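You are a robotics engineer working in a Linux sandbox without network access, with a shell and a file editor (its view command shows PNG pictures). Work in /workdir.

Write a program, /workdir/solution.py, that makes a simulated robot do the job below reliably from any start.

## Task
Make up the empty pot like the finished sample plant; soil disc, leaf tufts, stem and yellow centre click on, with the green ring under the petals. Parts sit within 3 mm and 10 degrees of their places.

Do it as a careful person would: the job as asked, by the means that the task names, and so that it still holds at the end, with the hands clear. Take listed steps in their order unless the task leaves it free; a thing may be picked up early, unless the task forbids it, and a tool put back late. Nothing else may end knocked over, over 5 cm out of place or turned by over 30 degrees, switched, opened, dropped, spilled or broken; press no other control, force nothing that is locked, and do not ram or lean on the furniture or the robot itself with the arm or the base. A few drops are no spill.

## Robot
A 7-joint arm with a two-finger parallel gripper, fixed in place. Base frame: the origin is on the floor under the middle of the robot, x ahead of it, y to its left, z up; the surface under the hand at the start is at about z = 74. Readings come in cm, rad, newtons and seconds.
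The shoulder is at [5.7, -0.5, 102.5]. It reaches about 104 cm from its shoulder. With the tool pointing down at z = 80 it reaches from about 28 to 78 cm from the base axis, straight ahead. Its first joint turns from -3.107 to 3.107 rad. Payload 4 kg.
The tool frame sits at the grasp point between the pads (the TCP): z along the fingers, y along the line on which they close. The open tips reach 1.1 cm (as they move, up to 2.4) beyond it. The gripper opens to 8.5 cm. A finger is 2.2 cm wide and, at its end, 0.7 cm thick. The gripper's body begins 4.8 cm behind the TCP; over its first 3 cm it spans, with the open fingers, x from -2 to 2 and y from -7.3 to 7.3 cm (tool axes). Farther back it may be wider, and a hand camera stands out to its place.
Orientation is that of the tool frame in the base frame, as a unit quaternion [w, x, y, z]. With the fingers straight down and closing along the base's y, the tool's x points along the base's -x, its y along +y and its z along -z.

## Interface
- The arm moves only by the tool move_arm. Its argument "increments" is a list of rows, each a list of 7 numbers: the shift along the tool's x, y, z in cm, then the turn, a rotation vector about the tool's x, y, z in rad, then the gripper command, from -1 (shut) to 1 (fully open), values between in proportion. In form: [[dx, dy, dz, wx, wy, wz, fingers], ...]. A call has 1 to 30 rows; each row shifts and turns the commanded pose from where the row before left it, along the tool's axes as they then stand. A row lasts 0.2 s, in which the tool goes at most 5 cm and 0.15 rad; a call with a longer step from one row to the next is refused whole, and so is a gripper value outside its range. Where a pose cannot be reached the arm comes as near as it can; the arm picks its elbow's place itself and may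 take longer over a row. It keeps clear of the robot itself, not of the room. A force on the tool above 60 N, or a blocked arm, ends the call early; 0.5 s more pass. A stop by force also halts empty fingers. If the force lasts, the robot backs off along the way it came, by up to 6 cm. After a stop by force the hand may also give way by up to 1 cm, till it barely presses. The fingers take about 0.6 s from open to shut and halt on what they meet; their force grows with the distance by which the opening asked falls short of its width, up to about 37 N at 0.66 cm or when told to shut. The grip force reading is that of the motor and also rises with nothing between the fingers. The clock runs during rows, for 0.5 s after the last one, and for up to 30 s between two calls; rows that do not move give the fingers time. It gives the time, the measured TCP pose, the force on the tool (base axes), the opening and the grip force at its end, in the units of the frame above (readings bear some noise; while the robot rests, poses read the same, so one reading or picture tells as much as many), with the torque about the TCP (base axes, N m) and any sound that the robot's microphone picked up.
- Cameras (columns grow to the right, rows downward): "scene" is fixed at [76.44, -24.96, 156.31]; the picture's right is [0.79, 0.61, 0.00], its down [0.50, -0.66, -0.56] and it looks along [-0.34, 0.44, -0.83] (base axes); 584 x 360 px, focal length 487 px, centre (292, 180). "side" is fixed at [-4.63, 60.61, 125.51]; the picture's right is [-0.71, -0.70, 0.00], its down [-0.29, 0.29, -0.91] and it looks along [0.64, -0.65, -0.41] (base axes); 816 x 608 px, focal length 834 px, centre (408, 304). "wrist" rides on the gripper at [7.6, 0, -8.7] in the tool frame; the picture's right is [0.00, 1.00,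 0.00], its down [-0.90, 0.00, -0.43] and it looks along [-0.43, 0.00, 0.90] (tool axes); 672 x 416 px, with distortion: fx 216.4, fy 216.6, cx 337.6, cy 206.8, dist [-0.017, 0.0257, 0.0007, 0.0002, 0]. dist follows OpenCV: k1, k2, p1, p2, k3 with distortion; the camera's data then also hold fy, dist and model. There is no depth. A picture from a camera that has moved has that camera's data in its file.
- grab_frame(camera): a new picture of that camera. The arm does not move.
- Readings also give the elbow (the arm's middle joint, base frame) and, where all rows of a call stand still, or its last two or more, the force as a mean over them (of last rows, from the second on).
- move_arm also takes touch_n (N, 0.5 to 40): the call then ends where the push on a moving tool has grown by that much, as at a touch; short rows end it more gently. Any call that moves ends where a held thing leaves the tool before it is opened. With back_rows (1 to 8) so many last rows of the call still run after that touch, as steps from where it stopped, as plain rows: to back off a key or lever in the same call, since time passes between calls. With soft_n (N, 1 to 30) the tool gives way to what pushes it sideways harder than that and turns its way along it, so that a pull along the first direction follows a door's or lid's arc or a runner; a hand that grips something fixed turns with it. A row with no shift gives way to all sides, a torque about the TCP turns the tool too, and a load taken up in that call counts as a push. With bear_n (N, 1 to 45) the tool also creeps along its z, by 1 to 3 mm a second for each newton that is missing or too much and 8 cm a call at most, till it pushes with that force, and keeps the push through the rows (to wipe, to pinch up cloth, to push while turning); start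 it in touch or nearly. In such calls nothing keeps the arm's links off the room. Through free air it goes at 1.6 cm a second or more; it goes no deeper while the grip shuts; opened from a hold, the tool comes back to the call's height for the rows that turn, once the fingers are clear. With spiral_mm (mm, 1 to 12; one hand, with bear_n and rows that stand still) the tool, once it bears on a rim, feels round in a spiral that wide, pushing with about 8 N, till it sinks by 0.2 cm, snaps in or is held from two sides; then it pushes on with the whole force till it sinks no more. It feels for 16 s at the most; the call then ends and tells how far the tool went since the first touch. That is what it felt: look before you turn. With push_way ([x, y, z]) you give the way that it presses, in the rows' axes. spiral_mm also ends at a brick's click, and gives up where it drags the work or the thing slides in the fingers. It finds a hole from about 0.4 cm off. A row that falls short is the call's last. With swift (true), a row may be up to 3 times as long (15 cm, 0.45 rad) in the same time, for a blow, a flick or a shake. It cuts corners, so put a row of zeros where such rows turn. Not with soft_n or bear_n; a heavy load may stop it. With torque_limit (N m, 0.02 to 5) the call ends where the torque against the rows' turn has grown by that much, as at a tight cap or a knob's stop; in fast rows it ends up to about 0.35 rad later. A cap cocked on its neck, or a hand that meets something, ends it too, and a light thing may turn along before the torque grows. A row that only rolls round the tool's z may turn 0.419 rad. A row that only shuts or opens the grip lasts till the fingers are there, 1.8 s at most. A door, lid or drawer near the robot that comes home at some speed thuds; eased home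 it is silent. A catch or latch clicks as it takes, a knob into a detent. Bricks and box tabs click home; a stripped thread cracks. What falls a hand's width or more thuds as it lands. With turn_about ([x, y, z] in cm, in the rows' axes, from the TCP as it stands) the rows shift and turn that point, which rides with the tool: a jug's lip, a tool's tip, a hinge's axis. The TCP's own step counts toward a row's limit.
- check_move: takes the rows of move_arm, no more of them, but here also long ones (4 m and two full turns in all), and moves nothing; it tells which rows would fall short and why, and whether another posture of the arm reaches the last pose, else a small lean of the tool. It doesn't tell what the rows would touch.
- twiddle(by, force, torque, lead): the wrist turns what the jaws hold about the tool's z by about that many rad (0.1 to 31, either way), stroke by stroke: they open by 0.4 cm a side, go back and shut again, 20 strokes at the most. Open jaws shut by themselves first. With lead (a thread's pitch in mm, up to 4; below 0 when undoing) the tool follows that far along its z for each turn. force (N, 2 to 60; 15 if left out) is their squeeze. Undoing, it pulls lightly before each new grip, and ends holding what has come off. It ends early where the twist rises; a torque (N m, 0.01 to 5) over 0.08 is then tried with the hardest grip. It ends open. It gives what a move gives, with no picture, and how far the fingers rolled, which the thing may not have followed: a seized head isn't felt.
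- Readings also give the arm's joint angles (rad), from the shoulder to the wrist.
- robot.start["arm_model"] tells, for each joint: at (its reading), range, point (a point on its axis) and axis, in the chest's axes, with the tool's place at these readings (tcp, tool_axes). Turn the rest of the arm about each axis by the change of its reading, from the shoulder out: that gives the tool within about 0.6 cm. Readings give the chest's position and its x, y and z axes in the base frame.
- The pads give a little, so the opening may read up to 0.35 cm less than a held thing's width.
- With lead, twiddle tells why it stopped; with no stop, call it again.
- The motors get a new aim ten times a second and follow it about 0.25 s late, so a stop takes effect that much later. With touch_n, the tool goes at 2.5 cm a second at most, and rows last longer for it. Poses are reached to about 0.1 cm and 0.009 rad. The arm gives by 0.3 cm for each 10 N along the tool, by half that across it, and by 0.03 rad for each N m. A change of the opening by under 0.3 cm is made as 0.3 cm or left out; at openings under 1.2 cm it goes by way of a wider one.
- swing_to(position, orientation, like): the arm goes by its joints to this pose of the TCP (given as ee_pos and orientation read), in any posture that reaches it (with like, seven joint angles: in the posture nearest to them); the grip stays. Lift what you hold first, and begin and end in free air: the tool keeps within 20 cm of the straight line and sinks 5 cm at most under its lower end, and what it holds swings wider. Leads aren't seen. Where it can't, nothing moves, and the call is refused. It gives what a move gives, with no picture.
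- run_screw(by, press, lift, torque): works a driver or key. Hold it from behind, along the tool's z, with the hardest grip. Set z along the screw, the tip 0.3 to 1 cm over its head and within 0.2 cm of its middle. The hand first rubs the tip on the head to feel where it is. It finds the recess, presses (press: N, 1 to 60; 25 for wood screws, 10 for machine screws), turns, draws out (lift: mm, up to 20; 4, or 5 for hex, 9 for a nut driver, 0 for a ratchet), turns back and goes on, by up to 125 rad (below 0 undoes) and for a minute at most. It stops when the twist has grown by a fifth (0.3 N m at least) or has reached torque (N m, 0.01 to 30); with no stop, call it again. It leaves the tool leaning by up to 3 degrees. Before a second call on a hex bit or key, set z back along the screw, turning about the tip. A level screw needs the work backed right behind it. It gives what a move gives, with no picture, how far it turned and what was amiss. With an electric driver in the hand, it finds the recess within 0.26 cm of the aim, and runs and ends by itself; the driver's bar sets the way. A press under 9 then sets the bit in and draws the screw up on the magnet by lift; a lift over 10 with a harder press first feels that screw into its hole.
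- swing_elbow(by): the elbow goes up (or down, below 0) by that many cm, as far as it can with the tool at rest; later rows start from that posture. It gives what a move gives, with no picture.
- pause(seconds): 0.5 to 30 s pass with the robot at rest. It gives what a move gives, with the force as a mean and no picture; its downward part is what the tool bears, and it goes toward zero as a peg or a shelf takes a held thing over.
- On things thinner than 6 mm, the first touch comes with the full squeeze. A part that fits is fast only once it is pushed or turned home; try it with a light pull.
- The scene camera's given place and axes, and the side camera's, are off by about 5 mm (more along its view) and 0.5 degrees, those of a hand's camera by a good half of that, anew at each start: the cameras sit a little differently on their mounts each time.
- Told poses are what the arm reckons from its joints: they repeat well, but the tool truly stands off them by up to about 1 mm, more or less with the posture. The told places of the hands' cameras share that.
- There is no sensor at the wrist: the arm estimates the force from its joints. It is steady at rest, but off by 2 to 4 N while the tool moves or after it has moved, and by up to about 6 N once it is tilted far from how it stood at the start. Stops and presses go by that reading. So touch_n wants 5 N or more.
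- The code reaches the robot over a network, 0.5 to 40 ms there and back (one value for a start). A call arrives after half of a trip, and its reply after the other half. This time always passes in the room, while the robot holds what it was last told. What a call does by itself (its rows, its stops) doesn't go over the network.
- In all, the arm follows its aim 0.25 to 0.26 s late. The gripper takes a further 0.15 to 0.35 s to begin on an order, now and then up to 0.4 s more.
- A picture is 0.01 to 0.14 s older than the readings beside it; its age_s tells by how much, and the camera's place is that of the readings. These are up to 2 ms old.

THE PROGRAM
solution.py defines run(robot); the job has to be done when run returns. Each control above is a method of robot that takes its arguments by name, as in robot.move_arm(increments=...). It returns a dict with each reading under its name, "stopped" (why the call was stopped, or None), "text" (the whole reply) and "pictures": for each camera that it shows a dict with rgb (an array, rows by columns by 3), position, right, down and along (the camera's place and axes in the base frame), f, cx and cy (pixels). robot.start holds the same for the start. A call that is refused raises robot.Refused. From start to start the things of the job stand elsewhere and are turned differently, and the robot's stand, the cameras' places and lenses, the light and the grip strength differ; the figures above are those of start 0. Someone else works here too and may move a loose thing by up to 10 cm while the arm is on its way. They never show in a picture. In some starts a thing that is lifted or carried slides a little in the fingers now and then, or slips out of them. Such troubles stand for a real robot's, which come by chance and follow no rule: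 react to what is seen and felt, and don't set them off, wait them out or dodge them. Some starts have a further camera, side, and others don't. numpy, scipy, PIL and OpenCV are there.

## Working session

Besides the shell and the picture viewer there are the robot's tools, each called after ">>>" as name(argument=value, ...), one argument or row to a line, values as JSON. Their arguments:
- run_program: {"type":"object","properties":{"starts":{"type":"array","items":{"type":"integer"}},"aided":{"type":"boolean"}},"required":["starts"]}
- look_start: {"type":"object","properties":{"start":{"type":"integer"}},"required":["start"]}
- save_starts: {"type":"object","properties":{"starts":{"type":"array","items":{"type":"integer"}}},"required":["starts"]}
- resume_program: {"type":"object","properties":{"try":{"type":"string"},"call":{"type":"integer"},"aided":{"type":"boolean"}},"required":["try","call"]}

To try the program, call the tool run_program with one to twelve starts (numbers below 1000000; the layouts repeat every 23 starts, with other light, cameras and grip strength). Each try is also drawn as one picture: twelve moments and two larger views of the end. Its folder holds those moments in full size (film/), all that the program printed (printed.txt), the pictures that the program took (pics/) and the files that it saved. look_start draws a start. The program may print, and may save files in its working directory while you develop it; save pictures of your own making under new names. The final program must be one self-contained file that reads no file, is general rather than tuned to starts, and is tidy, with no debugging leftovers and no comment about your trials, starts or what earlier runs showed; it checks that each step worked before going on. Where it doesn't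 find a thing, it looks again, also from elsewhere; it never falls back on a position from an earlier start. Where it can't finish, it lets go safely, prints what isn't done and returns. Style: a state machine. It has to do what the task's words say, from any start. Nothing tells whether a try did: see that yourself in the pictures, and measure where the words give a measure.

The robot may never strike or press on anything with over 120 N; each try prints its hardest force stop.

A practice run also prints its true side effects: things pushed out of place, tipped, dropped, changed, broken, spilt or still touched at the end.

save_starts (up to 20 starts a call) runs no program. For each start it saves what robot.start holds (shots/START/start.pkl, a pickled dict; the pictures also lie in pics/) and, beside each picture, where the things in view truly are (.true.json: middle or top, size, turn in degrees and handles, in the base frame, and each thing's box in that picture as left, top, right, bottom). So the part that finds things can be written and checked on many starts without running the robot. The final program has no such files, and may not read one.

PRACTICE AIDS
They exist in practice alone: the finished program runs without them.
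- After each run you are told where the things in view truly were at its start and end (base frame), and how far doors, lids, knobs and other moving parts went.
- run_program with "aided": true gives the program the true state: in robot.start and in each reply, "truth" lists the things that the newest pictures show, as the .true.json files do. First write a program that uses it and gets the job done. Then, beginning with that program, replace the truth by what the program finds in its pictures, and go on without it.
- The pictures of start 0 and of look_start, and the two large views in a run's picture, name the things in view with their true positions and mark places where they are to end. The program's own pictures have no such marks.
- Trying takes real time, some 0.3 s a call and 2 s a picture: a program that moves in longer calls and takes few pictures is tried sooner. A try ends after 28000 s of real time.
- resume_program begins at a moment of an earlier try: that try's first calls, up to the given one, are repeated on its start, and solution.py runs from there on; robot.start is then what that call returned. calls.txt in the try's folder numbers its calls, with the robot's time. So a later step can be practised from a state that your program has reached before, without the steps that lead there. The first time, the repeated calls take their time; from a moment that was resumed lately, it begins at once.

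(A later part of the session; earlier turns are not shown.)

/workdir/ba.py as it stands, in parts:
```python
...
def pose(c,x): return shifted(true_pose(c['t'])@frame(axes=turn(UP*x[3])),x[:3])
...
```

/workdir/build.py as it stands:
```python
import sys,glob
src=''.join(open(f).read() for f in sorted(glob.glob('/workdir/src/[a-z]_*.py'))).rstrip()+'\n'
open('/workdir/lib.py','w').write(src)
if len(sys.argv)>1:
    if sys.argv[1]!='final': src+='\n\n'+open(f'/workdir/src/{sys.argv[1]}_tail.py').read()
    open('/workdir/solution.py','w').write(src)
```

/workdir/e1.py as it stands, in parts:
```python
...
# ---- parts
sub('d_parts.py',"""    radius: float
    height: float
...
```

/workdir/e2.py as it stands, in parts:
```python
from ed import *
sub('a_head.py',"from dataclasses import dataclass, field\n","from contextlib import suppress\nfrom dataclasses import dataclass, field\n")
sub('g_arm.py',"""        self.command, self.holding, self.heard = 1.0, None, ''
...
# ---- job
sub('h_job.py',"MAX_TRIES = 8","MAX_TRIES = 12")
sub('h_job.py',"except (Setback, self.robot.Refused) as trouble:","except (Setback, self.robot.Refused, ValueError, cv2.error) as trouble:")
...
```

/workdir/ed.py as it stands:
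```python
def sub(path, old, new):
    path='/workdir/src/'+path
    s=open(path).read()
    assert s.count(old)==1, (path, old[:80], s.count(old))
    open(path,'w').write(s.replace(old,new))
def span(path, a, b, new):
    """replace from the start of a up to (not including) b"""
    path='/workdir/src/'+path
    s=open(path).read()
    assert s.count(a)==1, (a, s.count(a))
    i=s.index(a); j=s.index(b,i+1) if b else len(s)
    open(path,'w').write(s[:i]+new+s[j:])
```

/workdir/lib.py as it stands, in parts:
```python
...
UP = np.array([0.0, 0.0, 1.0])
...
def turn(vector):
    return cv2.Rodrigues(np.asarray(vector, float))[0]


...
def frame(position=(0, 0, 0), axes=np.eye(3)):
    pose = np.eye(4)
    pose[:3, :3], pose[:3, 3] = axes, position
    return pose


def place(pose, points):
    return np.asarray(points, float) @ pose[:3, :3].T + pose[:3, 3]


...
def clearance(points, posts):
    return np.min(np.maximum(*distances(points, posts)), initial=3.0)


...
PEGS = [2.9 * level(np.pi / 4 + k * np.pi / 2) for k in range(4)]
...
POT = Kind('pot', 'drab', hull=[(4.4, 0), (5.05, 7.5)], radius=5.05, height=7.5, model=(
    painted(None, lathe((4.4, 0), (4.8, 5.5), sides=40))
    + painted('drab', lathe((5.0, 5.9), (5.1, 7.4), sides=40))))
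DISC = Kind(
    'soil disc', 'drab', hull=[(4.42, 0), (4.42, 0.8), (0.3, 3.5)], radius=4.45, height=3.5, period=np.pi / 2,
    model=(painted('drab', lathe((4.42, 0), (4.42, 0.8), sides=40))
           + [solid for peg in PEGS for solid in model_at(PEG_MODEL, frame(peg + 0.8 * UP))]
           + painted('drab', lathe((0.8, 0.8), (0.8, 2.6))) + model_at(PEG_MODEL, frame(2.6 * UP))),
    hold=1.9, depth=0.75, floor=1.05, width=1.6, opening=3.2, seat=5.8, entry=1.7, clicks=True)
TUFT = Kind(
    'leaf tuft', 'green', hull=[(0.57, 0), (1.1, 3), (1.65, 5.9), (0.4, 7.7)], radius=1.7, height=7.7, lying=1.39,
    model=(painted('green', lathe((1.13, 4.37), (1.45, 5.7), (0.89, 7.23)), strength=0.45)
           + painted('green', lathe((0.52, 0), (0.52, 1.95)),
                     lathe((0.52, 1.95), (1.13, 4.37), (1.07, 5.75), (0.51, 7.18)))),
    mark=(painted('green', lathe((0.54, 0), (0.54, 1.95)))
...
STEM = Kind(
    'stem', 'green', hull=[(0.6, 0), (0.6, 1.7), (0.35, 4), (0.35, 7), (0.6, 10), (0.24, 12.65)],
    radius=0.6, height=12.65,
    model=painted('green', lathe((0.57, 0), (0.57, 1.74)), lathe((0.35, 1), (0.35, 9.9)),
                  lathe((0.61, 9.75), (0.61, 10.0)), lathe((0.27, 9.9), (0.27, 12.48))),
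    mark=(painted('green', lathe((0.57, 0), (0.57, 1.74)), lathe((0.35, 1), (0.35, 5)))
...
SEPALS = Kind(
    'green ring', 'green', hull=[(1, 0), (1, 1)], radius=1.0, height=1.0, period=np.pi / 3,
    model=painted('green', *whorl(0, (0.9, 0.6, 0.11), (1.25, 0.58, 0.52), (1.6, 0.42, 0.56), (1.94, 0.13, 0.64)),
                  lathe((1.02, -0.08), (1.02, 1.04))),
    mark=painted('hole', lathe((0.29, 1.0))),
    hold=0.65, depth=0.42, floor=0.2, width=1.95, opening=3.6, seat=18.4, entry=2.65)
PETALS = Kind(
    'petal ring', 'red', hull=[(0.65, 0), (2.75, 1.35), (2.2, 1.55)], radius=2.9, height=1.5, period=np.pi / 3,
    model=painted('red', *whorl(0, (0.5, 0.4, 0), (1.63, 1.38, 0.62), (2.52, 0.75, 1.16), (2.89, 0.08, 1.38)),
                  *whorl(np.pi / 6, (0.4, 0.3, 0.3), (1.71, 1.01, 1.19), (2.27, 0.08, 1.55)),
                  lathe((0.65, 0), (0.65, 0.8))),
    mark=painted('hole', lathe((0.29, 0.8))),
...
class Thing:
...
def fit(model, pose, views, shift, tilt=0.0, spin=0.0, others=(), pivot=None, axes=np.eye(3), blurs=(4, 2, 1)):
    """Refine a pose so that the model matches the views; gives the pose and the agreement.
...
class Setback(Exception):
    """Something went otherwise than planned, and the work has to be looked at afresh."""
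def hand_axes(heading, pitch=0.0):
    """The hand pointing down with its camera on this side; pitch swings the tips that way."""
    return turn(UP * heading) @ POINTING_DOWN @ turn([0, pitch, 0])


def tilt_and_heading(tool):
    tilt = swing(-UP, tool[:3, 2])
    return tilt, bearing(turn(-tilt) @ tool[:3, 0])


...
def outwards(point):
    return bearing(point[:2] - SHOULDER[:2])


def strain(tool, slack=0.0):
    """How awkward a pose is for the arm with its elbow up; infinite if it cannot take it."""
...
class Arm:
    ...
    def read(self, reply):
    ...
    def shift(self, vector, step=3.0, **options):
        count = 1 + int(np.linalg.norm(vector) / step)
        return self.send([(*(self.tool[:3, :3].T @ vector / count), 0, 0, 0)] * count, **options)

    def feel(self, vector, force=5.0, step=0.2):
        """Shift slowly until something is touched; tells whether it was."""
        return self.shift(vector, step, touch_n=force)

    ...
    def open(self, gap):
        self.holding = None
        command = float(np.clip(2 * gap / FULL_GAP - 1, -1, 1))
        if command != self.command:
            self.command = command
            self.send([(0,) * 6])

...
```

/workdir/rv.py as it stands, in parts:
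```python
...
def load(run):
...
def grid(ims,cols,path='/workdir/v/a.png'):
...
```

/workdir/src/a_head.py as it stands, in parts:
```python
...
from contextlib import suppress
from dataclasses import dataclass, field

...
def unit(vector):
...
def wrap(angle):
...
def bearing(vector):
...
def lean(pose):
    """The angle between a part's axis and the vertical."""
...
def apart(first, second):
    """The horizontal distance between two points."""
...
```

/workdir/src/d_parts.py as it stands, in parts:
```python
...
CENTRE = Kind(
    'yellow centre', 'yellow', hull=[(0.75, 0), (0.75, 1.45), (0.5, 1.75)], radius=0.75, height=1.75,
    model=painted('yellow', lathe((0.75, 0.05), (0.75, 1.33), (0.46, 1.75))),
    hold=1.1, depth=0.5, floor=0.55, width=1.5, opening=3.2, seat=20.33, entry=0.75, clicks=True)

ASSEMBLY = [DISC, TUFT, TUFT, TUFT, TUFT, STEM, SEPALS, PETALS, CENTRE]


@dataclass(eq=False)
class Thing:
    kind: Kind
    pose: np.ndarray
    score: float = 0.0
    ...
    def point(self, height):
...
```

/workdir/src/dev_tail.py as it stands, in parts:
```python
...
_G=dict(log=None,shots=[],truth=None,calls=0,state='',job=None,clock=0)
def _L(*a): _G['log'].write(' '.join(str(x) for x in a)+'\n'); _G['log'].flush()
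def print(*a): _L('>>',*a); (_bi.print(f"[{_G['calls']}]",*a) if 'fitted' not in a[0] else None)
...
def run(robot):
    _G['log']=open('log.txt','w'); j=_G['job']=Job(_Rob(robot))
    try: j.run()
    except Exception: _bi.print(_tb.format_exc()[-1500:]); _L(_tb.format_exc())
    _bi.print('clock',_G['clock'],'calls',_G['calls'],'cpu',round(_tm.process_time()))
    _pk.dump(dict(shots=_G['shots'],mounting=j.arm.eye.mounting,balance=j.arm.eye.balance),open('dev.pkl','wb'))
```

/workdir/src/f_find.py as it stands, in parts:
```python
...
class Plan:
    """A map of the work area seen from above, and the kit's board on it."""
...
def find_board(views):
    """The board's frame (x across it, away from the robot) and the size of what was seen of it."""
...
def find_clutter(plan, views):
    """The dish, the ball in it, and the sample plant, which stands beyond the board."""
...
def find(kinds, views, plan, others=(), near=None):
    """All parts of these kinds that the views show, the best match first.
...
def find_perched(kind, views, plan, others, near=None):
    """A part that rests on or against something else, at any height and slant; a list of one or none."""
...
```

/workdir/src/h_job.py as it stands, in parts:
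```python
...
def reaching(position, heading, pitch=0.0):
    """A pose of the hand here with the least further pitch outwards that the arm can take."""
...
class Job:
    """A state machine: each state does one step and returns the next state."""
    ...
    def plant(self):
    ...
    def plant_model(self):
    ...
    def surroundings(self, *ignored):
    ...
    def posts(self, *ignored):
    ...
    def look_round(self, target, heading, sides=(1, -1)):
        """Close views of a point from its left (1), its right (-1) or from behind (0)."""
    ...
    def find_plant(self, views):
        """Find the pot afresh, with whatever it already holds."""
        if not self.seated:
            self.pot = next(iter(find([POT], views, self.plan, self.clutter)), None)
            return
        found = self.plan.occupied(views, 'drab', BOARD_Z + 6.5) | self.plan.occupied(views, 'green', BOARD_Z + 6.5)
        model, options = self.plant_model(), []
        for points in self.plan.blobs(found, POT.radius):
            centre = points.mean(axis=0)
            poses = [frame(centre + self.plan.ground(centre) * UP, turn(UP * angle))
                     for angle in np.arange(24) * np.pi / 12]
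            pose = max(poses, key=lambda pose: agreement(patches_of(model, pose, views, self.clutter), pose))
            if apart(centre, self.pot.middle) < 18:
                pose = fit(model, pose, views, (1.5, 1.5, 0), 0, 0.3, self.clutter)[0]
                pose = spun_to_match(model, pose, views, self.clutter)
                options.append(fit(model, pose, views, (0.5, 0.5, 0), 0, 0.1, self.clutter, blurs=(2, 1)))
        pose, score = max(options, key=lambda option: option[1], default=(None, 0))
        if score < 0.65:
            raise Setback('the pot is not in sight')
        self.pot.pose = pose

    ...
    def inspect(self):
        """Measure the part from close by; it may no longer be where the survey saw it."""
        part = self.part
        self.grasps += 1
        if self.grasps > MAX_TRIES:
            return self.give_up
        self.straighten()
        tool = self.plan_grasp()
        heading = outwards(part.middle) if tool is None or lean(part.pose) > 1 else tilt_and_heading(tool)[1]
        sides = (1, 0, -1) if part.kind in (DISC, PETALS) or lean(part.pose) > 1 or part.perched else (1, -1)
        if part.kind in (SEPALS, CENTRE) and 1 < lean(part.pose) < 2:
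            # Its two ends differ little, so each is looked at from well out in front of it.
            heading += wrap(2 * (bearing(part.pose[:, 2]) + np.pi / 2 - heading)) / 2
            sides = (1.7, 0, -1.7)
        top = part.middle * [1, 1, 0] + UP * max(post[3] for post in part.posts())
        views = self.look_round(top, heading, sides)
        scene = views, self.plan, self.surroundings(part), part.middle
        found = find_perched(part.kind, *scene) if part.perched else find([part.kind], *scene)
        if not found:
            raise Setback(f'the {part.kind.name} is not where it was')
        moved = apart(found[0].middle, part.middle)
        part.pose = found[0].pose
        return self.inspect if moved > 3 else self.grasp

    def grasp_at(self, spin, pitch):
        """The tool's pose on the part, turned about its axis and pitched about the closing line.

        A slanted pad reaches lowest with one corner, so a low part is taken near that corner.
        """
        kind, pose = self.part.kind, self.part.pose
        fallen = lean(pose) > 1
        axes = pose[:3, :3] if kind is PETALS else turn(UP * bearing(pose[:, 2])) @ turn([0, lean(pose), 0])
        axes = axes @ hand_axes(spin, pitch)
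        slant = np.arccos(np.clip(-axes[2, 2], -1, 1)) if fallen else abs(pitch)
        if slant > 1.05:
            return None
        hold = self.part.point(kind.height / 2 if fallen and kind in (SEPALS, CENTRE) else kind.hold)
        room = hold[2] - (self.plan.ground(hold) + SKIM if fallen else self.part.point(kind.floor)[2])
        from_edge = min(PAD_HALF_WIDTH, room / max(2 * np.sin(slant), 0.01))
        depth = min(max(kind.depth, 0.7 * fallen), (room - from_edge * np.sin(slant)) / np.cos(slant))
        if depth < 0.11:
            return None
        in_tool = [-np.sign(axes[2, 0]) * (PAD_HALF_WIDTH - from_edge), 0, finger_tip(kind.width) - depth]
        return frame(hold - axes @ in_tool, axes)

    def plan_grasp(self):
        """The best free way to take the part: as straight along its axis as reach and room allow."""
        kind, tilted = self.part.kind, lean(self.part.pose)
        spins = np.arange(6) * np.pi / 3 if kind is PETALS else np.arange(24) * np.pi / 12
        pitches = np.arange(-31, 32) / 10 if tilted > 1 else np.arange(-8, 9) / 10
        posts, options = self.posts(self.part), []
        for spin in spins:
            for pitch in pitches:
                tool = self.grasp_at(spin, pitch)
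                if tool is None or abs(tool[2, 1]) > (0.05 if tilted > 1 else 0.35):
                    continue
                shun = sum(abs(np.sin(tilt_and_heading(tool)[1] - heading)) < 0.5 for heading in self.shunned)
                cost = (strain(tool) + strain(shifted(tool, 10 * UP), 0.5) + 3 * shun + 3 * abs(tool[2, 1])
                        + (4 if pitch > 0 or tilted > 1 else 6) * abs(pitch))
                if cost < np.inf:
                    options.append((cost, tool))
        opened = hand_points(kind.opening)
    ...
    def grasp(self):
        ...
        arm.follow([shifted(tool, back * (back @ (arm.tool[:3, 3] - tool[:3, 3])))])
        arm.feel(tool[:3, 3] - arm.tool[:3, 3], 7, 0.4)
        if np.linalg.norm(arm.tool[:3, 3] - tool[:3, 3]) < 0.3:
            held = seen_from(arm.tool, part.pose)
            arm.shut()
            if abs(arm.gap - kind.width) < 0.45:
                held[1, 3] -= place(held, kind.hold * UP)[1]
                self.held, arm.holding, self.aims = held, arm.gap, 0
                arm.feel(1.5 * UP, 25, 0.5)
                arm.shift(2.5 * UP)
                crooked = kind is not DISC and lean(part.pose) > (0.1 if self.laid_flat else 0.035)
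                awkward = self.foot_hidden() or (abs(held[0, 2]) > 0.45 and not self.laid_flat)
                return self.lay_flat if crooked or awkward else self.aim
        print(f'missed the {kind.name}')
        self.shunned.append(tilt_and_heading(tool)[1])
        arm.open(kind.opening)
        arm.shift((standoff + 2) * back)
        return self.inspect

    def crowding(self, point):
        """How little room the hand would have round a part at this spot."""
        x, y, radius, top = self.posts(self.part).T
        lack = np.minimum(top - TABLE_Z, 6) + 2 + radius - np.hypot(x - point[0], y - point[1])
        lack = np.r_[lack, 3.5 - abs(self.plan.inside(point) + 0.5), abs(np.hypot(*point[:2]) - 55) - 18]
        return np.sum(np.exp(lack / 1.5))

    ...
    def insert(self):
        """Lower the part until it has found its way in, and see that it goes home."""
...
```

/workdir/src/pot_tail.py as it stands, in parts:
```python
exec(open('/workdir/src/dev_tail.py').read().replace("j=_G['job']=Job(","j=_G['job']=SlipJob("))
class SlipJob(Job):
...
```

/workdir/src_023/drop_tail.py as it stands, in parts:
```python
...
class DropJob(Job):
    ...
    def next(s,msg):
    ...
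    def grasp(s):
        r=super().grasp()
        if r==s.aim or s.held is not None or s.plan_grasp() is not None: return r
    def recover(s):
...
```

View /workdir/v/a.png

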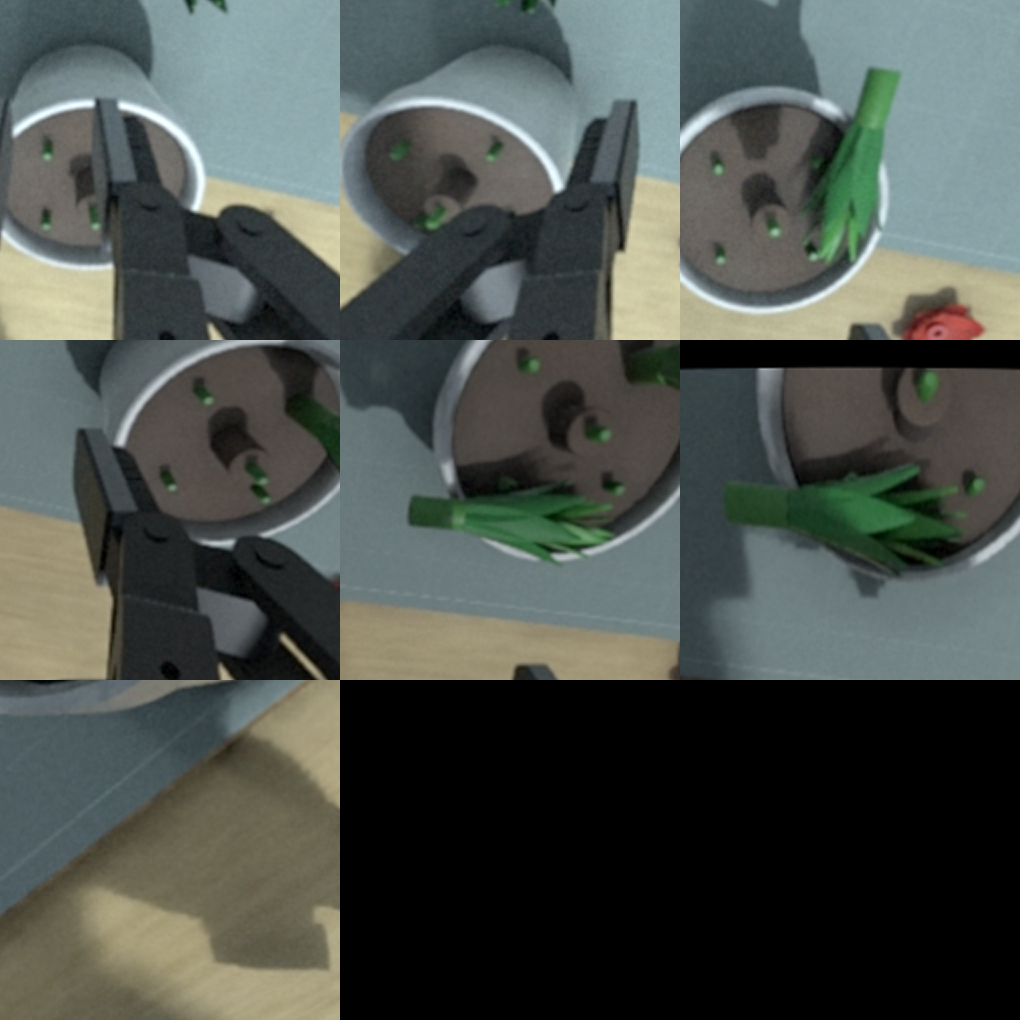

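```bash
cd /workdir && sed -n 580,612p runs/026_start4/log.txt | cut -c1-170; cat > t15.py <<'E'
from rv import *
ims=[]
vs=[v for v in load('026_start4') if v.s['tag']=='inspect' and v.s['kind']=='petal ring' and 390<v.s['call']<410]
for v in vs[:3]:
    print(v.s['call'],v.tool[:3,3],[(t['name'],t['centre'],t['tilt']) for t in v.s['truth'] if t['name'] in('empty flower pot','petal ring')])
    ims.append(v.rgb)
grid(ims,2)
E
python3 t15.py
```

```text
>> aim: DROP petal ring row 13/21 at [ 59.   4. 100.] pot 5
== recover petal ring t=644.2 call=387
   #388 2r  [58.48, 4.37, 104.12] F[-0.4, -0.5, -2.9] g6.19 q=[-0.1, 0.6, -0.2, 1.1, 0.1, 1.5, -0.3]  
   #389 1r  [58.49, 4.38, 104.09] F[0.2, -0.6, -2.0] g0.0 q=[-0.1, 0.6, -0.2, 1.1, 0.1, 1.5, -0.3]  mean force: [0.16, -0.65, -2.04]
   #390 1r  [58.49, 4.37, 104.09] F[0.2, -0.6, -2.0] g0.0 q=[-0.1, 0.6, -0.2, 1.1, 0.1, 1.5, -0.3]  mean force: [0.16, -0.62, -2.0]
== survey petal ring t=647.1 call=390
   #391 1r  [58.48, 4.38, 104.09] F[0.2, -0.5, -2.0] g8.51 q=[-0.1, 0.6, -0.2, 1.1, 0.1, 1.5, -0.3]  mean force: [0.16, -0.6, -1.99]
   #392 17r  [48.45, -17.71, 101.97] F[-0.6, -0.2, 0.0] g8.51 q=[-0.6, 0.3, -0.2, 1.7, -0.0, 1.0, 0.4]  
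   #393 pic 85
   #394 14r  [68.18, -17.61, 101.92] F[-2.2, -0.8, -0.6] g8.51 q=[-0.4, 0.7, -0.2, 0.9, 0.1, 1.3, 0.2]  mean force: [-1.6, -0.55, -0.2]
   #395 pic 86
   #396 18r  [68.27, 9.43, 102.17] F[-1.5, -2.2, -0.8] g8.51 q=[0.1, 0.7, -0.2, 1.0, 0.1, 1.3, -0.2]  mean force: [-1.04, -1.92, -0.78]
   #397 pic 87
   #398 18r  [68.18, 36.25, 102.03] F[-0.6, -1.4, 0.2] g8.51 q=[0.5, 0.9, -0.1, 0.6, 0.2, 1.4, -0.6]  
   #399 pic 88
   #400 14r  [48.27, 36.31, 102.09] F[0.0, -0.8, -0.7] g8.51 q=[0.7, 0.5, -0.1, 1.3, 0.2, 1.2, -0.9]  
   #401 pic 89
   #402 18r  [48.31, 9.22, 101.88] F[-0.5, -0.2, -1.0] g8.51 q=[0.2, 0.2, -0.1, 1.8, 0.1, 1.0, -0.3]  
   #403 pic 90
    pot [62.97  1.83 78.65] lean 0 h173 err [-0.03  0.03  0.05] tilt 0
    petal ring [56.03  9.57 74.78] lean 2 h150 err [ 0.03  0.07 -0.02] tilt 2
    yellow centre [74.36 -3.55 75.78] lean 0 h0 err [ 0.06  0.05 -0.02] tilt 0
    cpu 5.0
== choose  t=671.8 call=403
== inspect petal ring t=671.8 call=403
>> inspect: the petal ring is not where it was
== recover petal ring t=671.8 call=403
   #404 1r  [48.25, 9.23, 104.05] F[-0.6, -0.6, -1.3] g8.51 q=[0.2, 0.2, -0.1, 1.7, 0.1, 1.1, -0.3]  
== survey petal ring t=677.4 call=404
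   #405 18r  [48.11, -17.68, 101.91] F[-0.8, -0.3, 0.1] g8.51 q=[-0.3, 0.3, 0.1, 1.7, -0.1, 1.0, 0.5]  
   #406 pic 91
   #407 15r  [68.22, -17.6, 102.13] F[-1.1, -0.5, -1.0] g8.51 q=[-0.2, 0.7, 0.1, 0.9, -0.2, 1.3, 0.4]  mean force: [-1.06, -0.51, -0.55]
   #408 pic 92Traceback (most recent call last):
  File "/workdir/t15.py", line 7, in <module>
    grid(ims,2)
    ~~~~^^^^^^^
  File "/workdir/rv.py", line 27, in grid
    h=max(i.shape[0] for i in ims); w=max(i.shape[1] for i in ims)
ValueError: max() iterable argument is empty
```

View /workdir/v/a.png

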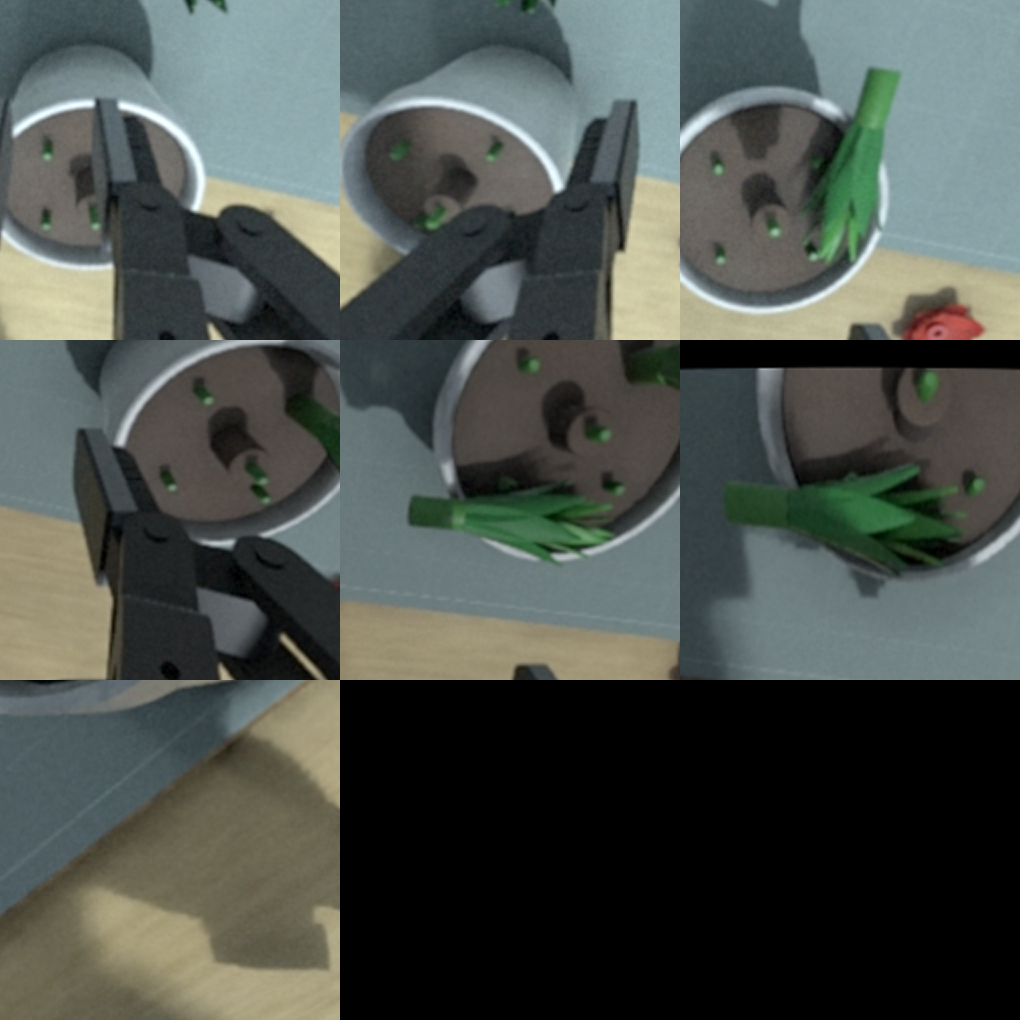

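```bash
cd /workdir && python3 build.py && cat > t16.py <<'E'
from rv import *
class R:
    Refused=Exception
    start=dict(orientation=[0,0,1,0],ee_pos=[48.3,9.2,101.9],finger_gap=8.5,force=[0,0,0],**{'joint angles':[0]*7})
vs=[v for v in load('026_start4') if 392<v.s['call']<404]
j=Job(R()); j.board=find_board(vs)[0]; j.plan=Plan(j.board,(-45,-55),(35,60),0.3); j.clutter=find_clutter(j.plan,vs)
j.pot=Thing(POT,frame([62.97,1.83,74.9],turn(UP*np.pi/2*0)))
j.seated=[Thing(DISC,frame(UP*5.8))]+[Thing(TUFT,frame(p+UP*6.6)) for p in PEGS]+[Thing(STEM,frame(UP*8.4)),Thing(SEPALS,frame(UP*18.4))]
j.part=find([PETALS],vs,j.plan,j.surroundings())[0]; j.loose=[j.part]
t=j.plan_grasp(); print(j.part.middle,t, tilt_and_heading(t))
h=tilt_and_heading(t)[1]
for z in (80,85,90,95): print(z,strain(frame([56,9.5,z],hand_axes(h))),reaching(np.array([56,9.5,z]),h) is None)
E
python3 t16.py
```

```text
[56.02  9.57 74.75] [[-0.95  0.06  0.29 55.67]
 [ 0.06  1.   -0.02  9.6 ]
 [-0.3   0.   -0.96 76.44]
 [ 0.    0.    0.    1.  ]] (array([-0.02, -0.3 ,  0.  ]), np.float64(3.0806399083337324))
80 inf True
85 inf True
90 inf True
95 inf True
```

```bash
cd /workdir && sed -n 151,172p runs/026_start8/log.txt | cut -c1-150 | grep -v "q=\[" ; cat > t17.py <<'E'
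from rv import *
class R:
    Refused=Exception
    start=dict(orientation=[0,0,1,0],ee_pos=[48.3,9.2,101.9],finger_gap=8.5,force=[0,0,0],**{'joint angles':[0]*7})
allv=load('026_start8')
sv=[v for v in allv if v.s['tag']=='survey']
groups=[];
for v in sv:
    if groups and v.s['call']-groups[-1][-1].s['call']<=2: groups[-1].append(v)
    else: groups.append([v])
j=Job(R()); j.board=find_board(groups[0])[0]; j.plan=Plan(j.board,(-45,-55),(35,60),0.3); j.clutter=find_clutter(j.plan,groups[0])
a=np.arctan2(3.3-5.1,66.3-64)-np.pi/4
for g in groups[1:6]:
  for vs in (g[:6],g):
    j.pot=Thing(POT,frame([64.15,4.9,74.9],turn(UP*a)))
    j.seated=[Thing(DISC,frame(UP*5.8)),Thing(TUFT,frame(PEGS[0]+UP*6.6))]
    p,s=fit(j.plant_model(),j.pot.pose,vs,(0.6,0.6,0),0,0.05,j.clutter)
    p2,s2=fit(POT.model,j.pot.pose,vs,(0.6,0.6,0),0,0,j.clutter)
    print(vs[0].s['call'],len(vs),p[:3,3],round(s,2),p2[:3,3],round(s2,2))
E
python3 t17.py
```

```text
>> aim: DROP leaf tuft row 8/13 at [66.  9. 94.] pot 4
== recover leaf tuft t=165.2 call=97
== survey leaf tuft t=168.7 call=100
   #103 pic 24
   #105 pic 25
   #107 pic 26
   #109 pic 27
   #111 pic 28
   #113 pic 29
>> survey: the pot is not in sight
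== recover  t=194.3 call=113
103 6 [64.19  4.89 74.9 ] 0.65 [64.23  4.87 74.9 ] 0.6
103 6 [64.19  4.89 74.9 ] 0.65 [64.23  4.87 74.9 ] 0.6
116 6 [64.18  4.91 74.9 ] 0.66 [64.23  4.88 74.9 ] 0.61
116 14 [64.17  4.93 74.9 ] 0.69 [64.19  4.91 74.9 ] 0.63
151 6 [64.18  4.89 74.9 ] 0.65 [64.21  4.9  74.9 ] 0.62
151 14 [64.16  4.93 74.9 ] 0.69 [64.19  4.93 74.9 ] 0.64
186 6 [64.2   4.88 74.9 ] 0.66 [64.25  4.87 74.9 ] 0.61
186 14 [64.16  4.91 74.9 ] 0.69 [64.2   4.89 74.9 ] 0.63
221 6 [64.2   4.87 74.9 ] 0.65 [64.24  4.85 74.9 ] 0.6
221 6 [64.2   4.87 74.9 ] 0.65 [64.24  4.85 74.9 ] 0.6
```

```bash
cd /workdir && rm -rf src_026 && cp -r src src_026 && cat > /tmp/e.py <<'E'
from ed import *
sub('a_head.py','from dataclasses import dataclass, field','from dataclasses import dataclass, field, replace')
sub('h_job.py','''        if score < 0.65:
            raise Setback('the pot is not in sight')''','''        if score < 0.55:
            raise Setback('the pot is not in sight')''')
span('h_job.py','''        tool = self.plan_grasp()
        heading = outwards(part.middle)''','''    def grasp_at(''','''        tool = self.plan_grasp(part.kind) if lean(part.pose) < 1 else None
        heading = outwards(part.middle) if tool is None else tilt_and_heading(tool)[1]
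        sides = (1, 0, -1) if part.kind in (DISC, PETALS) or lean(part.pose) > 1 or part.perched else (1, -1)
        if part.kind in (SEPALS, CENTRE) and 1 < lean(part.pose) < 2:
            # Its two ends differ little, so each is looked at from well out in front of it.
            heading += wrap(2 * (bearing(part.pose[:, 2]) + np.pi / 2 - heading)) / 2
            sides = (1.7, 0, -1.7)
        top = part.middle * [1, 1, 0] + UP * max(post[3] for post in part.posts())
        views = []
        for heading in (heading, outwards(top) + 0.7, outwards(top) - 0.7):
            views += self.look_round(top, heading, sides)
            scene = views, self.plan, self.surroundings(part), part.middle
            found = len(views) > 1 and (find_perched(part.kind, *scene) if part.perched else find([part.kind], *scene))
            if found:
                moved = apart(found[0].middle, part.middle)
                part.pose = found[0].pose
                return self.inspect if moved > 3 else self.grasp
        raise Setback(f'the {part.kind.name} is not where it was')

''')
sub('h_job.py','def grasp_at(self, spin, pitch):','def grasp_at(self, kind, spin, pitch):')
sub('h_job.py','''        kind, pose = self.part.kind, self.part.pose
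        fallen''','''        pose = self.part.pose
        fallen''')
sub('h_job.py','def plan_grasp(self):','def plan_grasp(self, kind):')
sub('h_job.py','''        kind, tilted = self.part.kind, lean(self.part.pose)
''','''        tilted = lean(self.part.pose)
''')
sub('h_job.py','tool = self.grasp_at(spin, pitch)','tool = self.grasp_at(kind, spin, pitch)')
sub('h_job.py','''        tool = self.plan_grasp()
        if tool is None or len(self.shunned) >= 2:''','''        tool = self.plan_grasp(kind)
        if tool is None and kind.height > 5 and lean(part.pose) > 1:
            kind = by_its_foot(kind)
            tool = self.plan_grasp(kind)
        if tool is None or len(self.shunned) >= 2:''')
sub('h_job.py','''                arm.feel(1.5 * UP, 25, 0.5)
                arm.shift(2.5 * UP)
''','''                self.lift(kind.hold)
''')
sub('h_job.py','''    def crowding(self, point):''','''    def lift(self, hold):
        """Lift the part that was just taken; one that is caught under the plant's leaves is drawn out first."""
        part, height = self.part, self.part.kind.height
        leaves = [post for thing in self.plant() if thing.kind is TUFT for post in thing.posts()]
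        if part.perched and height > 5 and clearance(part.point(np.linspace(0, height)[:, None]), leaves) < 0.5:
            way = unit(part.point(hold) - part.middle)
            if way[:2] @ (part.point(hold) - self.pot.middle)[:2] > 0:
                self.arm.feel(0.3 * UP + 0.7 * height * np.maximum(way, [-1, -1, 0]), 7, 0.5)
        self.arm.feel(1.5 * UP, 25, 0.5)
        self.arm.shift((6.5 if part.perched else 2.5) * UP)

    def crowding(self, point):''')
sub('d_parts.py','''ASSEMBLY = [DISC, TUFT, TUFT, TUFT, TUFT, STEM, SEPALS, PETALS, CENTRE]
''','''ASSEMBLY = [DISC, TUFT, TUFT, TUFT, TUFT, STEM, SEPALS, PETALS, CENTRE]


def by_its_foot(kind):
    """A tuft or the stem, to be taken at its lower end."""
    return replace(kind, hold=0.8, depth=0.5, width=1.16, opening=2.6)
''')
E
python3 /tmp/e.py && sed -i 's/s.plan_grasp()/s.plan_grasp(s.part.kind)/' src/drop_tail.py && python3 build.py pot && grep -n "kind is\|kind in" src/h_job.py | sed -n 1,60p
```

```text
162:        for kind in missing:
165:        if self.pot is None or not any(thing.kind is self.wanted[0] for thing in self.loose):
166:            raise Setback('not found: ' + ', '.join(kind.name for kind in missing))
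185:            if thing.kind in missing and not (self.pot and apart(thing.middle, self.pot.middle) < 4.5):
282:        candidates = [thing for thing in self.loose if thing.kind is self.wanted[0]]
297:        sides = (1, 0, -1) if part.kind in (DISC, PETALS) or lean(part.pose) > 1 or part.perched else (1, -1)
298:        if part.kind in (SEPALS, CENTRE) and 1 < lean(part.pose) < 2:
321:        axes = pose[:3, :3] if kind is PETALS else turn(UP * bearing(pose[:, 2])) @ turn([0, lean(pose), 0])
326:        hold = self.part.point(kind.height / 2 if fallen and kind in (SEPALS, CENTRE) else kind.hold)
338:        spins = np.arange(6) * np.pi / 3 if kind is PETALS else np.arange(24) * np.pi / 12
401:                crooked = kind is not DISC and lean(part.pose) > (0.1 if self.laid_flat else 0.035)
413:        leaves = [post for thing in self.plant() if thing.kind is TUFT for post in thing.posts()]
457:        elif kind is CENTRE:
460:            pose, score = fit(kind.model, pose, [view], (0.3, 0.3, 0.4 * (kind is DISC)), 0, 0.1, others, pivot, axes)
461:            if kind is PETALS:
515:        taken = [thing.pose[:3, 3] for thing in self.seated if thing.kind is TUFT]
516:        offsets = [peg for peg in PEGS if all(apart(peg, other) > 1 for other in taken)] if kind is TUFT else [0 * UP]
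523:                if kind is DISC:
525:                elif kind is TUFT:
527:                elif kind is STEM:
546:            kind, [(6.5 if kind is STEM else 2) * UP + 6 * side * left for side in (1, -1)])
561:        tufts = [thing for thing in self.plant() if thing.kind is TUFT]
563:        if kind is TUFT:
572:            if below.kind is not STEM:
621:            if not misses and self.part.kind is not CENTRE or self.short_of_entry() > 0.35:
631:        entered = (self.rub_in() if kind is DISC else self.tap_in()) and self.offset_from_seat()[2] > -0.55
659:        if kind is DISC:
665:        others = [thing for thing in self.plant()[1:-1] if thing.kind is TUFT]
700:        print('not done: ' + ', '.join(kind.name for kind in self.wanted))
```

>>> run_program(
  starts=[15,4,14,8,11,22],
  aided=true,
)

```text
start 15: the program ran to its end; ended at 951 s after 582 calls; force stops 0; side effects: none; picture: runs/027_start15/film.png
truly, at the start (base frame, cm): empty flower pot middle [59.4, -1.0, 78.6], turned -90.0 degrees; sepal ring middle [39.2, -2.6, 74.5], turned -51.0 degrees; petal ring middle [56.3, -17.2, 75.7], turned -26.0 degrees; soil disc middle [45.9, 11.2, 76.4], turned 172.0 degrees; leaf tuft middle [69.3, -11.4, 78.7], turned -69.0 degrees; leaf tuft middle [66.9, 11.6, 78.7], turned -47.0 degrees; leaf tuft middle [67.5, 23.7, 78.7], turned -46.0 degrees; leaf tuft middle [50.7, 29.9, 78.7], turned -154.0 degrees; flower stem middle [62.9, -11.5, 81.2], turned -90.0 degrees; flower centre middle [63.9, -23.2, 75.8], turned -137.0 degrees
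truly, at the end (base frame, cm): empty flower pot middle [59.2, -0.9, 78.6], turned -90.0 degrees; sepal ring middle [59.2, -0.9, 93.8], turned -46.0 degrees; petal ring middle [59.2, -0.9, 95.1], turned 60.0 degrees; soil disc middle [59.2, -0.9, 82.5], turned 179.0 degrees; leaf tuft middle [61.2, -3.0, 85.4], turned -100.0 degrees; leaf tuft middle [61.3, 1.2, 85.4], turned -19.0 degrees; leaf tuft middle [57.1, -2.9, 85.4], turned -97.0 degrees; leaf tuft middle [57.2, 1.2, 85.4], turned -41.0 degrees; flower stem middle [59.2, -0.9, 89.6], turned -64.0 degrees; flower centre middle [59.2, -0.9, 96.1], turned -113.0 degrees; plant kit board middle [63.9, -1.0, 74.8], turned -90.0 degrees
[128] aim: DROP leaf tuft row 19/27 at [59.  1. 98.] pot 2
[207] aim: the part slipped in the fingers
[358] aim: DROP petal ring row 18/22 at [ 60.   5. 100.] pot 6
[402] lay_flat: the part slipped in the fingers
[510] the yellow centre did not go in
[582] the plant is made up
clock 950.9 calls 582 cpu 101

start 4: the program ran to its end; ended at 872 s after 507 calls; force stops 0; side effects: none; picture: runs/027_start4/film.png
truly, at the start (base frame, cm): empty flower pot middle [62.9, 1.8, 78.6], turned 102.0 degrees; sepal ring middle [53.1, 4.5, 74.5], turned 81.0 degrees; petal ring middle [47.1, -5.2, 74.8], turned -151.0 degrees; soil disc middle [59.2, 26.8, 76.6], turned -167.0 degrees; leaf tuft middle [77.5, 8.5, 78.7], turned 94.0 degrees; leaf tuft middle [72.4, 2.5, 78.7], turned 152.0 degrees; leaf tuft middle [69.5, 31.3, 78.7], turned -27.0 degrees; leaf tuft middle [50.7, 13.5, 77.8], turned -41.0 degrees; flower stem middle [72.9, -6.5, 81.2], turned -90.0 degrees; flower centre middle [74.3, -3.6, 75.8], turned -90.0 degrees; plant kit board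 middle [73.9, 4.0, 74.8], turned -90.0 degrees
truly, at the end (base frame, cm): empty flower pot middle [62.9, 1.8, 78.6], turned 102.0 degrees; sepal ring middle [63.0, 1.8, 93.8], turned -50.0 degrees; petal ring middle [63.0, 1.8, 95.1], turned 3.0 degrees; soil disc middle [62.9, 1.8, 82.5], turned -178.0 degrees; leaf tuft middle [64.9, 4.0, 85.4], turned 142.0 degrees; leaf tuft middle [65.1, -0.2, 85.4], turned 109.0 degrees; leaf tuft middle [60.8, 3.8, 85.4], turned 85.0 degrees; leaf tuft middle [60.9, -0.4, 85.4], turned -89.0 degrees; flower stem middle [62.9, 1.8, 89.6], turned 127.0 degrees; flower centre middle [62.9, 1.8, 96.1], turned -117.0 degrees
[143] aim: DROP leaf tuft row 17/24 at [59.  2. 93.] pot 4
[306] aim: DROP stem row 12/16 at [ 62.   8. 102.] pot 6
[412] aim: DROP petal ring row 16/21 at [ 62.   7. 100.] pot 5
[507] the plant is made up
clock 871.8 calls 507 cpu 140

start 14: the program ran to its end; ended at 529 s after 365 calls; force stops 0; side effects: none; picture: runs/027_start14/film.png
truly, at the start (base frame, cm): empty flower pot middle [56.3, 12.9, 78.6], turned -4.0 degrees; sepal ring middle [59.6, 27.2, 75.4], turned 124.0 degrees; petal ring middle [47.5, -2.9, 74.8], turned -3.0 degrees; soil disc middle [38.6, 23.6, 75.7], turned 6.0 degrees; leaf tuft middle [66.7, 11.3, 78.7], turned 129.0 degrees; leaf tuft middle [72.9, 28.7, 78.7], turned -89.0 degrees; leaf tuft middle [66.7, 32.2, 78.7], turned -127.0 degrees; leaf tuft middle [63.0, 41.1, 78.7], turned 87.0 degrees; flower stem middle [67.9, -1.5, 81.2], turned -90.0 degrees; flower centre middle [70.5, 1.4, 75.8], turned 119.0 degrees; plant kit board middle [68.9, 9.0, 74.8], turned -90.0 degrees
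truly, at the end (base frame, cm): empty flower pot middle [56.3, 12.9, 78.6], turned -6.0 degrees; sepal ring middle [56.3, 12.9, 93.8], turned 123.0 degrees; petal ring middle [56.3, 12.9, 95.1], turned 179.0 degrees; soil disc middle [56.3, 12.9, 82.5], turned 13.0 degrees; leaf tuft middle [58.8, 11.4, 85.4], turned 81.0 degrees; leaf tuft middle [53.8, 14.5, 85.4], turned 36.0 degrees; leaf tuft middle [57.9, 15.4, 85.4], turned -84.0 degrees; leaf tuft middle [54.7, 10.5, 85.4], turned -65.0 degrees; flower stem middle [56.3, 12.9, 89.6], turned -77.0 degrees; flower centre middle [56.3, 12.9, 96.1], turned 116.0 degrees
[291] aim: DROP petal ring row 12/21 at [ 53.  12. 100.] pot 4
[365] the plant is made up
clock 529.3 calls 365 cpu 47

start 8: the program ran to its end; ended at 743 s after 460 calls; force stops 0; side effects: none; picture: runs/027_start8/film.png
truly, at the start (base frame, cm): empty flower pot middle [64.0, 5.1, 78.6], turned -90.0 degrees; sepal ring middle [62.6, -6.8, 75.4], turned -69.0 degrees; petal ring middle [50.3, -13.3, 74.8], turned 65.0 degrees; soil disc middle [51.4, 4.8, 76.5], turned -155.0 degrees; leaf tuft middle [74.0, 10.4, 78.7], turned -82.0 degrees; leaf tuft middle [65.1, 21.6, 78.7], turned 82.0 degrees; leaf tuft middle [67.4, 30.6, 78.7], turned -49.0 degrees; leaf tuft middle [53.9, 28.1, 78.7], turned -49.0 degrees; flower stem middle [67.4, -5.4, 81.2], turned -90.0 degrees; flower centre middle [71.9, -15.9, 75.8], turned -146.0 degrees; tennis ball middle [60.8, -25.8, 78.6], turned 90.0 degrees; plant kit board middle [68.5, 5.1, 74.8], turned -90.0 degrees; blue odds dish middle [60.8, -25.8, 76.0], turned -90.0 degrees
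truly, at the end (base frame, cm): empty flower pot middle [64.0, 5.1, 78.6], turned -91.0 degrees; sepal ring middle [64.0, 5.1, 93.8], turned -17.0 degrees; petal ring middle [64.0, 5.1, 95.1], turned -122.0 degrees; soil disc middle [64.0, 5.1, 82.5], turned -175.0 degrees; leaf tuft middle [66.2, 3.3, 85.4], turned -138.0 degrees; leaf tuft middle [65.8, 7.4, 85.4], turned -146.0 degrees; leaf tuft middle [61.7, 7.0, 85.4], turned 62.0 degrees; leaf tuft middle [62.1, 2.9, 85.4], turned 63.0 degrees; flower stem middle [64.0, 5.1, 89.6], turned -55.0 degrees; flower centre middle [64.0, 5.1, 96.1], turned -121.0 degrees
[99] aim: DROP leaf tuft row 8/13 at [66.  9. 94.] pot 4
[201] aim: DROP leaf tuft row 21/26 at [62.  4. 94.] pot 3
[375] aim: DROP petal ring row 13/23 at [ 59.   3. 100.] pot 6
[460] the plant is made up
clock 742.5 calls 460 cpu 91

start 11: the program ran to its end; ended at 823 s after 481 calls; force stops 0; side effects: none; picture: runs/027_start11/film.png
truly, at the start (base frame, cm): empty flower pot middle [64.1, 11.8, 78.6], turned 149.0 degrees; sepal ring middle [56.9, -7.6, 75.4], turned 21.0 degrees; petal ring middle [47.6, 13.1, 74.8], turned 80.0 degrees; soil disc middle [59.9, 26.6, 76.6], turned -78.0 degrees; leaf tuft middle [67.2, 35.5, 78.7], turned -176.0 degrees; leaf tuft middle [78.0, 16.3, 78.7], turned -8.0 degrees; leaf tuft middle [66.8, 43.7, 78.7], turned -140.0 degrees; leaf tuft middle [48.5, 39.9, 77.8], turned -51.0 degrees; flower stem middle [68.7, 2.5, 81.2], turned -90.0 degrees; flower centre middle [76.0, -0.1, 75.8], turned 154.0 degrees; tennis ball middle [62.2, -17.9, 78.6], turned 90.0 degrees; blue odds dish middle [62.2, -17.9, 76.0], turned -90.0 degrees; plant kit board middle [69.7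, 13.0, 74.8], turned -90.0 degrees
truly, at the end (base frame, cm): empty flower pot middle [64.1, 11.8, 78.6], turned 150.0 degrees; sepal ring middle [64.2, 11.7, 93.8], turned -25.0 degrees; petal ring middle [64.2, 11.8, 95.1], turned 71.0 degrees; soil disc middle [64.1, 11.8, 82.5], turned -77.0 degrees; leaf tuft middle [65.7, 14.3, 85.4], turned -155.0 degrees; leaf tuft middle [66.6, 10.2, 85.4], turned -90.0 degrees; leaf tuft middle [62.6, 9.3, 85.4], turned -42.0 degrees; leaf tuft middle [61.6, 13.3, 85.4], turned 52.0 degrees; flower stem middle [64.1, 11.8, 89.6], turned -140.0 degrees; flower centre middle [64.1, 11.8, 96.1], turned 166.0 degrees
[83] aim: DROP leaf tuft row 11/18 at [62. 14. 93.] pot 3
[160] aim: DROP leaf tuft row 8/16 at [66. 21. 92.] pot 10
[237] aim: DROP leaf tuft row 24/27 at [63. 10. 94.] pot 3
[353] aim: DROP stem row 13/16 at [ 63.  17. 102.] pot 6
[481] the plant is made up
clock 822.6 calls 481 cpu 114

start 22: the program ran to its end; ended at 1053 s after 567 calls; force stops 0; side effects: none; picture: runs/027_start22/film.png
truly, at the start (base frame, cm): empty flower pot middle [63.1, -13.8, 78.6], turned -5.0 degrees; sepal ring middle [62.0, -21.9, 75.4], turned 93.0 degrees; petal ring middle [57.4, -3.7, 75.7], turned 81.0 degrees; soil disc middle [53.9, 11.4, 76.3], turned 139.0 degrees; leaf tuft middle [73.0, -19.7, 78.7], turned 82.0 degrees; leaf tuft middle [78.0, -7.7, 78.7], turned -90.0 degrees; leaf tuft middle [73.2, 17.6, 78.7], turned -61.0 degrees; leaf tuft middle [63.6, 28.0, 78.7], turned 81.0 degrees; flower stem middle [71.1, -15.7, 81.2], turned -91.0 degrees; flower centre middle [80.3, -14.8, 75.8], turned 105.0 degrees
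truly, at the end (base frame, cm): empty flower pot middle [63.2, -13.8, 78.6], turned -6.0 degrees; sepal ring middle [63.2, -13.8, 93.8], turned -106.0 degrees; petal ring middle [63.2, -13.8, 95.1], turned -54.0 degrees; soil disc middle [63.2, -13.8, 82.5], turned 164.0 degrees; leaf tuft middle [65.7, -12.3, 85.4], turned 172.0 degrees; leaf tuft middle [64.6, -16.3, 85.4], turned -61.0 degrees; leaf tuft middle [61.7, -11.2, 85.4], turned -122.0 degrees; leaf tuft middle [60.6, -15.2, 85.4], turned 176.0 degrees; flower stem middle [63.2, -13.8, 89.6], turned -120.0 degrees; flower centre middle [63.2, -13.8, 96.1], turned 107.0 degrees
[115] aim: DROP leaf tuft row 11/14 at [ 65. -16.  94.] pot 3
[211] aim: the part slipped in the fingers
[328] aim: DROP leaf tuft row 26/30 at [ 61. -15.  98.] pot 3
[483] aim: DROP petal ring row 11/18 at [63. -7. 99.] pot 7
[567] the plant is made up
clock 1052.5 calls 567 cpu 213
```

```bash
cd /workdir && cat build.py && cat > src/resume_tail.py <<'E'
exec(open('/workdir/src/dev_tail.py').read().replace("j=_G['job']=Job(","j=_G['job']=ResJob("))
class ResJob(Job):
    """dev only: takes the seated parts from the truth, to go on from a moment of an earlier try"""
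    def survey(s):
        if s.pot is None:
            T=_G['truth']; pot=next(t for t in T if t['name']=='empty flower pot'); c=np.array(pot['centre'])
            up=lambda n,z:[t for t in T if t['name']==n and abs(t['centre'][2]-c[2]-z)<0.3 and t['tilt']<4 and apart(t['centre'],c)<3.3]
            tufts=up('leaf tuft',6.8); a=bearing(np.array(tufts[0]['centre'])-c)-np.pi/4 if tufts else np.radians(next(t for t in T if t['name']=='soil disc')['turn'])+np.pi/4
            s.pot=Thing(POT,frame(c-3.7*UP,turn(UP*a))); s.seated=[Thing(DISC,frame(UP*DISC.seat))]
            for t in tufts: s.seated.append(Thing(TUFT,frame(min(PEGS,key=lambda p:apart(place(s.pot.pose,p),t['centre']))+UP*TUFT.seat)))
            for n,k,z in(('flower stem',STEM,11.0),('sepal ring',SEPALS,15.2),('petal ring',PETALS,16.5)):
                if up(n,z): s.seated.append(Thing(k,frame(UP*k.seat)))
            _L('seated',len(s.seated))
        return super().survey()
E
python3 - <<'E'
import sys; sys.path.insert(0,'/workdir')
from rv import *
v=load('026_start14')[20]; print(v.s['truth'][3])
E
grep -n "DROP" -A4 runs/026_start14/log.txt runs/026_start8/log.txt | cut -c1-120
```

```text
import sys,glob
src=''.join(open(f).read() for f in sorted(glob.glob('/workdir/src/[a-z]_*.py'))).rstrip()+'\n'
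open('/workdir/lib.py','w').write(src)
if len(sys.argv)>1:
    if sys.argv[1]!='final': src+='\n\n'+open(f'/workdir/src/{sys.argv[1]}_tail.py').read()
    open('/workdir/solution.py','w').write(src)
{'name': 'soil disc', 'centre': [56.3, 12.9, 82.5], 'size': [8.9, 8.9, 3.5], 'yaw': 14.0, 'tilt': 0, 'foot_top_z': [80.7, 84.2]}
runs/026_start14/log.txt:105:>> aim: DROP leaf tuft row 6/11 at [59. 15. 94.] pot 3
runs/026_start14/log.txt-106-== recover leaf tuft t=131.0 call=67
runs/026_start14/log.txt-107-   #68 2r  [59.03, 14.88, 98.86] F[-0.2, -1.2, 0.0] g4.51 q=[0.3, 0.6, -0.0, 1.2, 0.0, 1.3,
runs/026_start14/log.txt-108-   #69 1r  [59.07, 14.9, 98.78] F[-0.6, 1.2, 2.5] g0.0 q=[0.3, 0.6, -0.0, 1.2, 0.0, 1.3, 0.
runs/026_start14/log.txt-109-   #70 1r  [59.08, 14.9, 98.78] F[-0.7, 1.2, 2.4] g0.0 q=[0.3, 0.6, -0.0, 1.2, 0.0, 1.3, 0.
--
runs/026_start8/log.txt:151:>> aim: DROP leaf tuft row 8/13 at [66.  9. 94.] pot 4
runs/026_start8/log.txt-152-== recover leaf tuft t=165.2 call=97
runs/026_start8/log.txt-153-   #98 2r  [65.8, 8.91, 99.33] F[-1.3, 0.1, -3.5] g4.56 q=[0.1, 0.8, -0.1, 0.9, 0.1, 1.5, 0.
runs/026_start8/log.txt-154-   #99 1r  [65.8, 8.91, 99.33] F[-1.1, 0.2, -2.4] g0.0 q=[0.1, 0.8, -0.1, 0.9, 0.1, 1.5, 0.6
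runs/026_start8/log.txt-155-   #100 1r  [65.8, 8.91, 99.33] F[-1.0, 0.1, -2.4] g0.0 q=[0.1, 0.8, -0.1, 0.9, 0.1, 1.5, 0.
```

```bash
cd /workdir && sed -i "s/\['turn'\])+np.pi\/4/['yaw'])/" src/resume_tail.py && python3 build.py resume && grep -n "yaw" src/resume_tail.py | cut -c1-60; python3 - <<'E'
import numpy as np
# disc yaw 13 in start 14, tuft at (58.8,11.4) from (56.3,12.9)
print(np.degrees(np.arctan2(11.4-12.9,58.8-56.3))%90)
E
```

```text
8:            tufts=up('leaf tuft',6.8); a=bearing(np.array(
59.03624346792648
```

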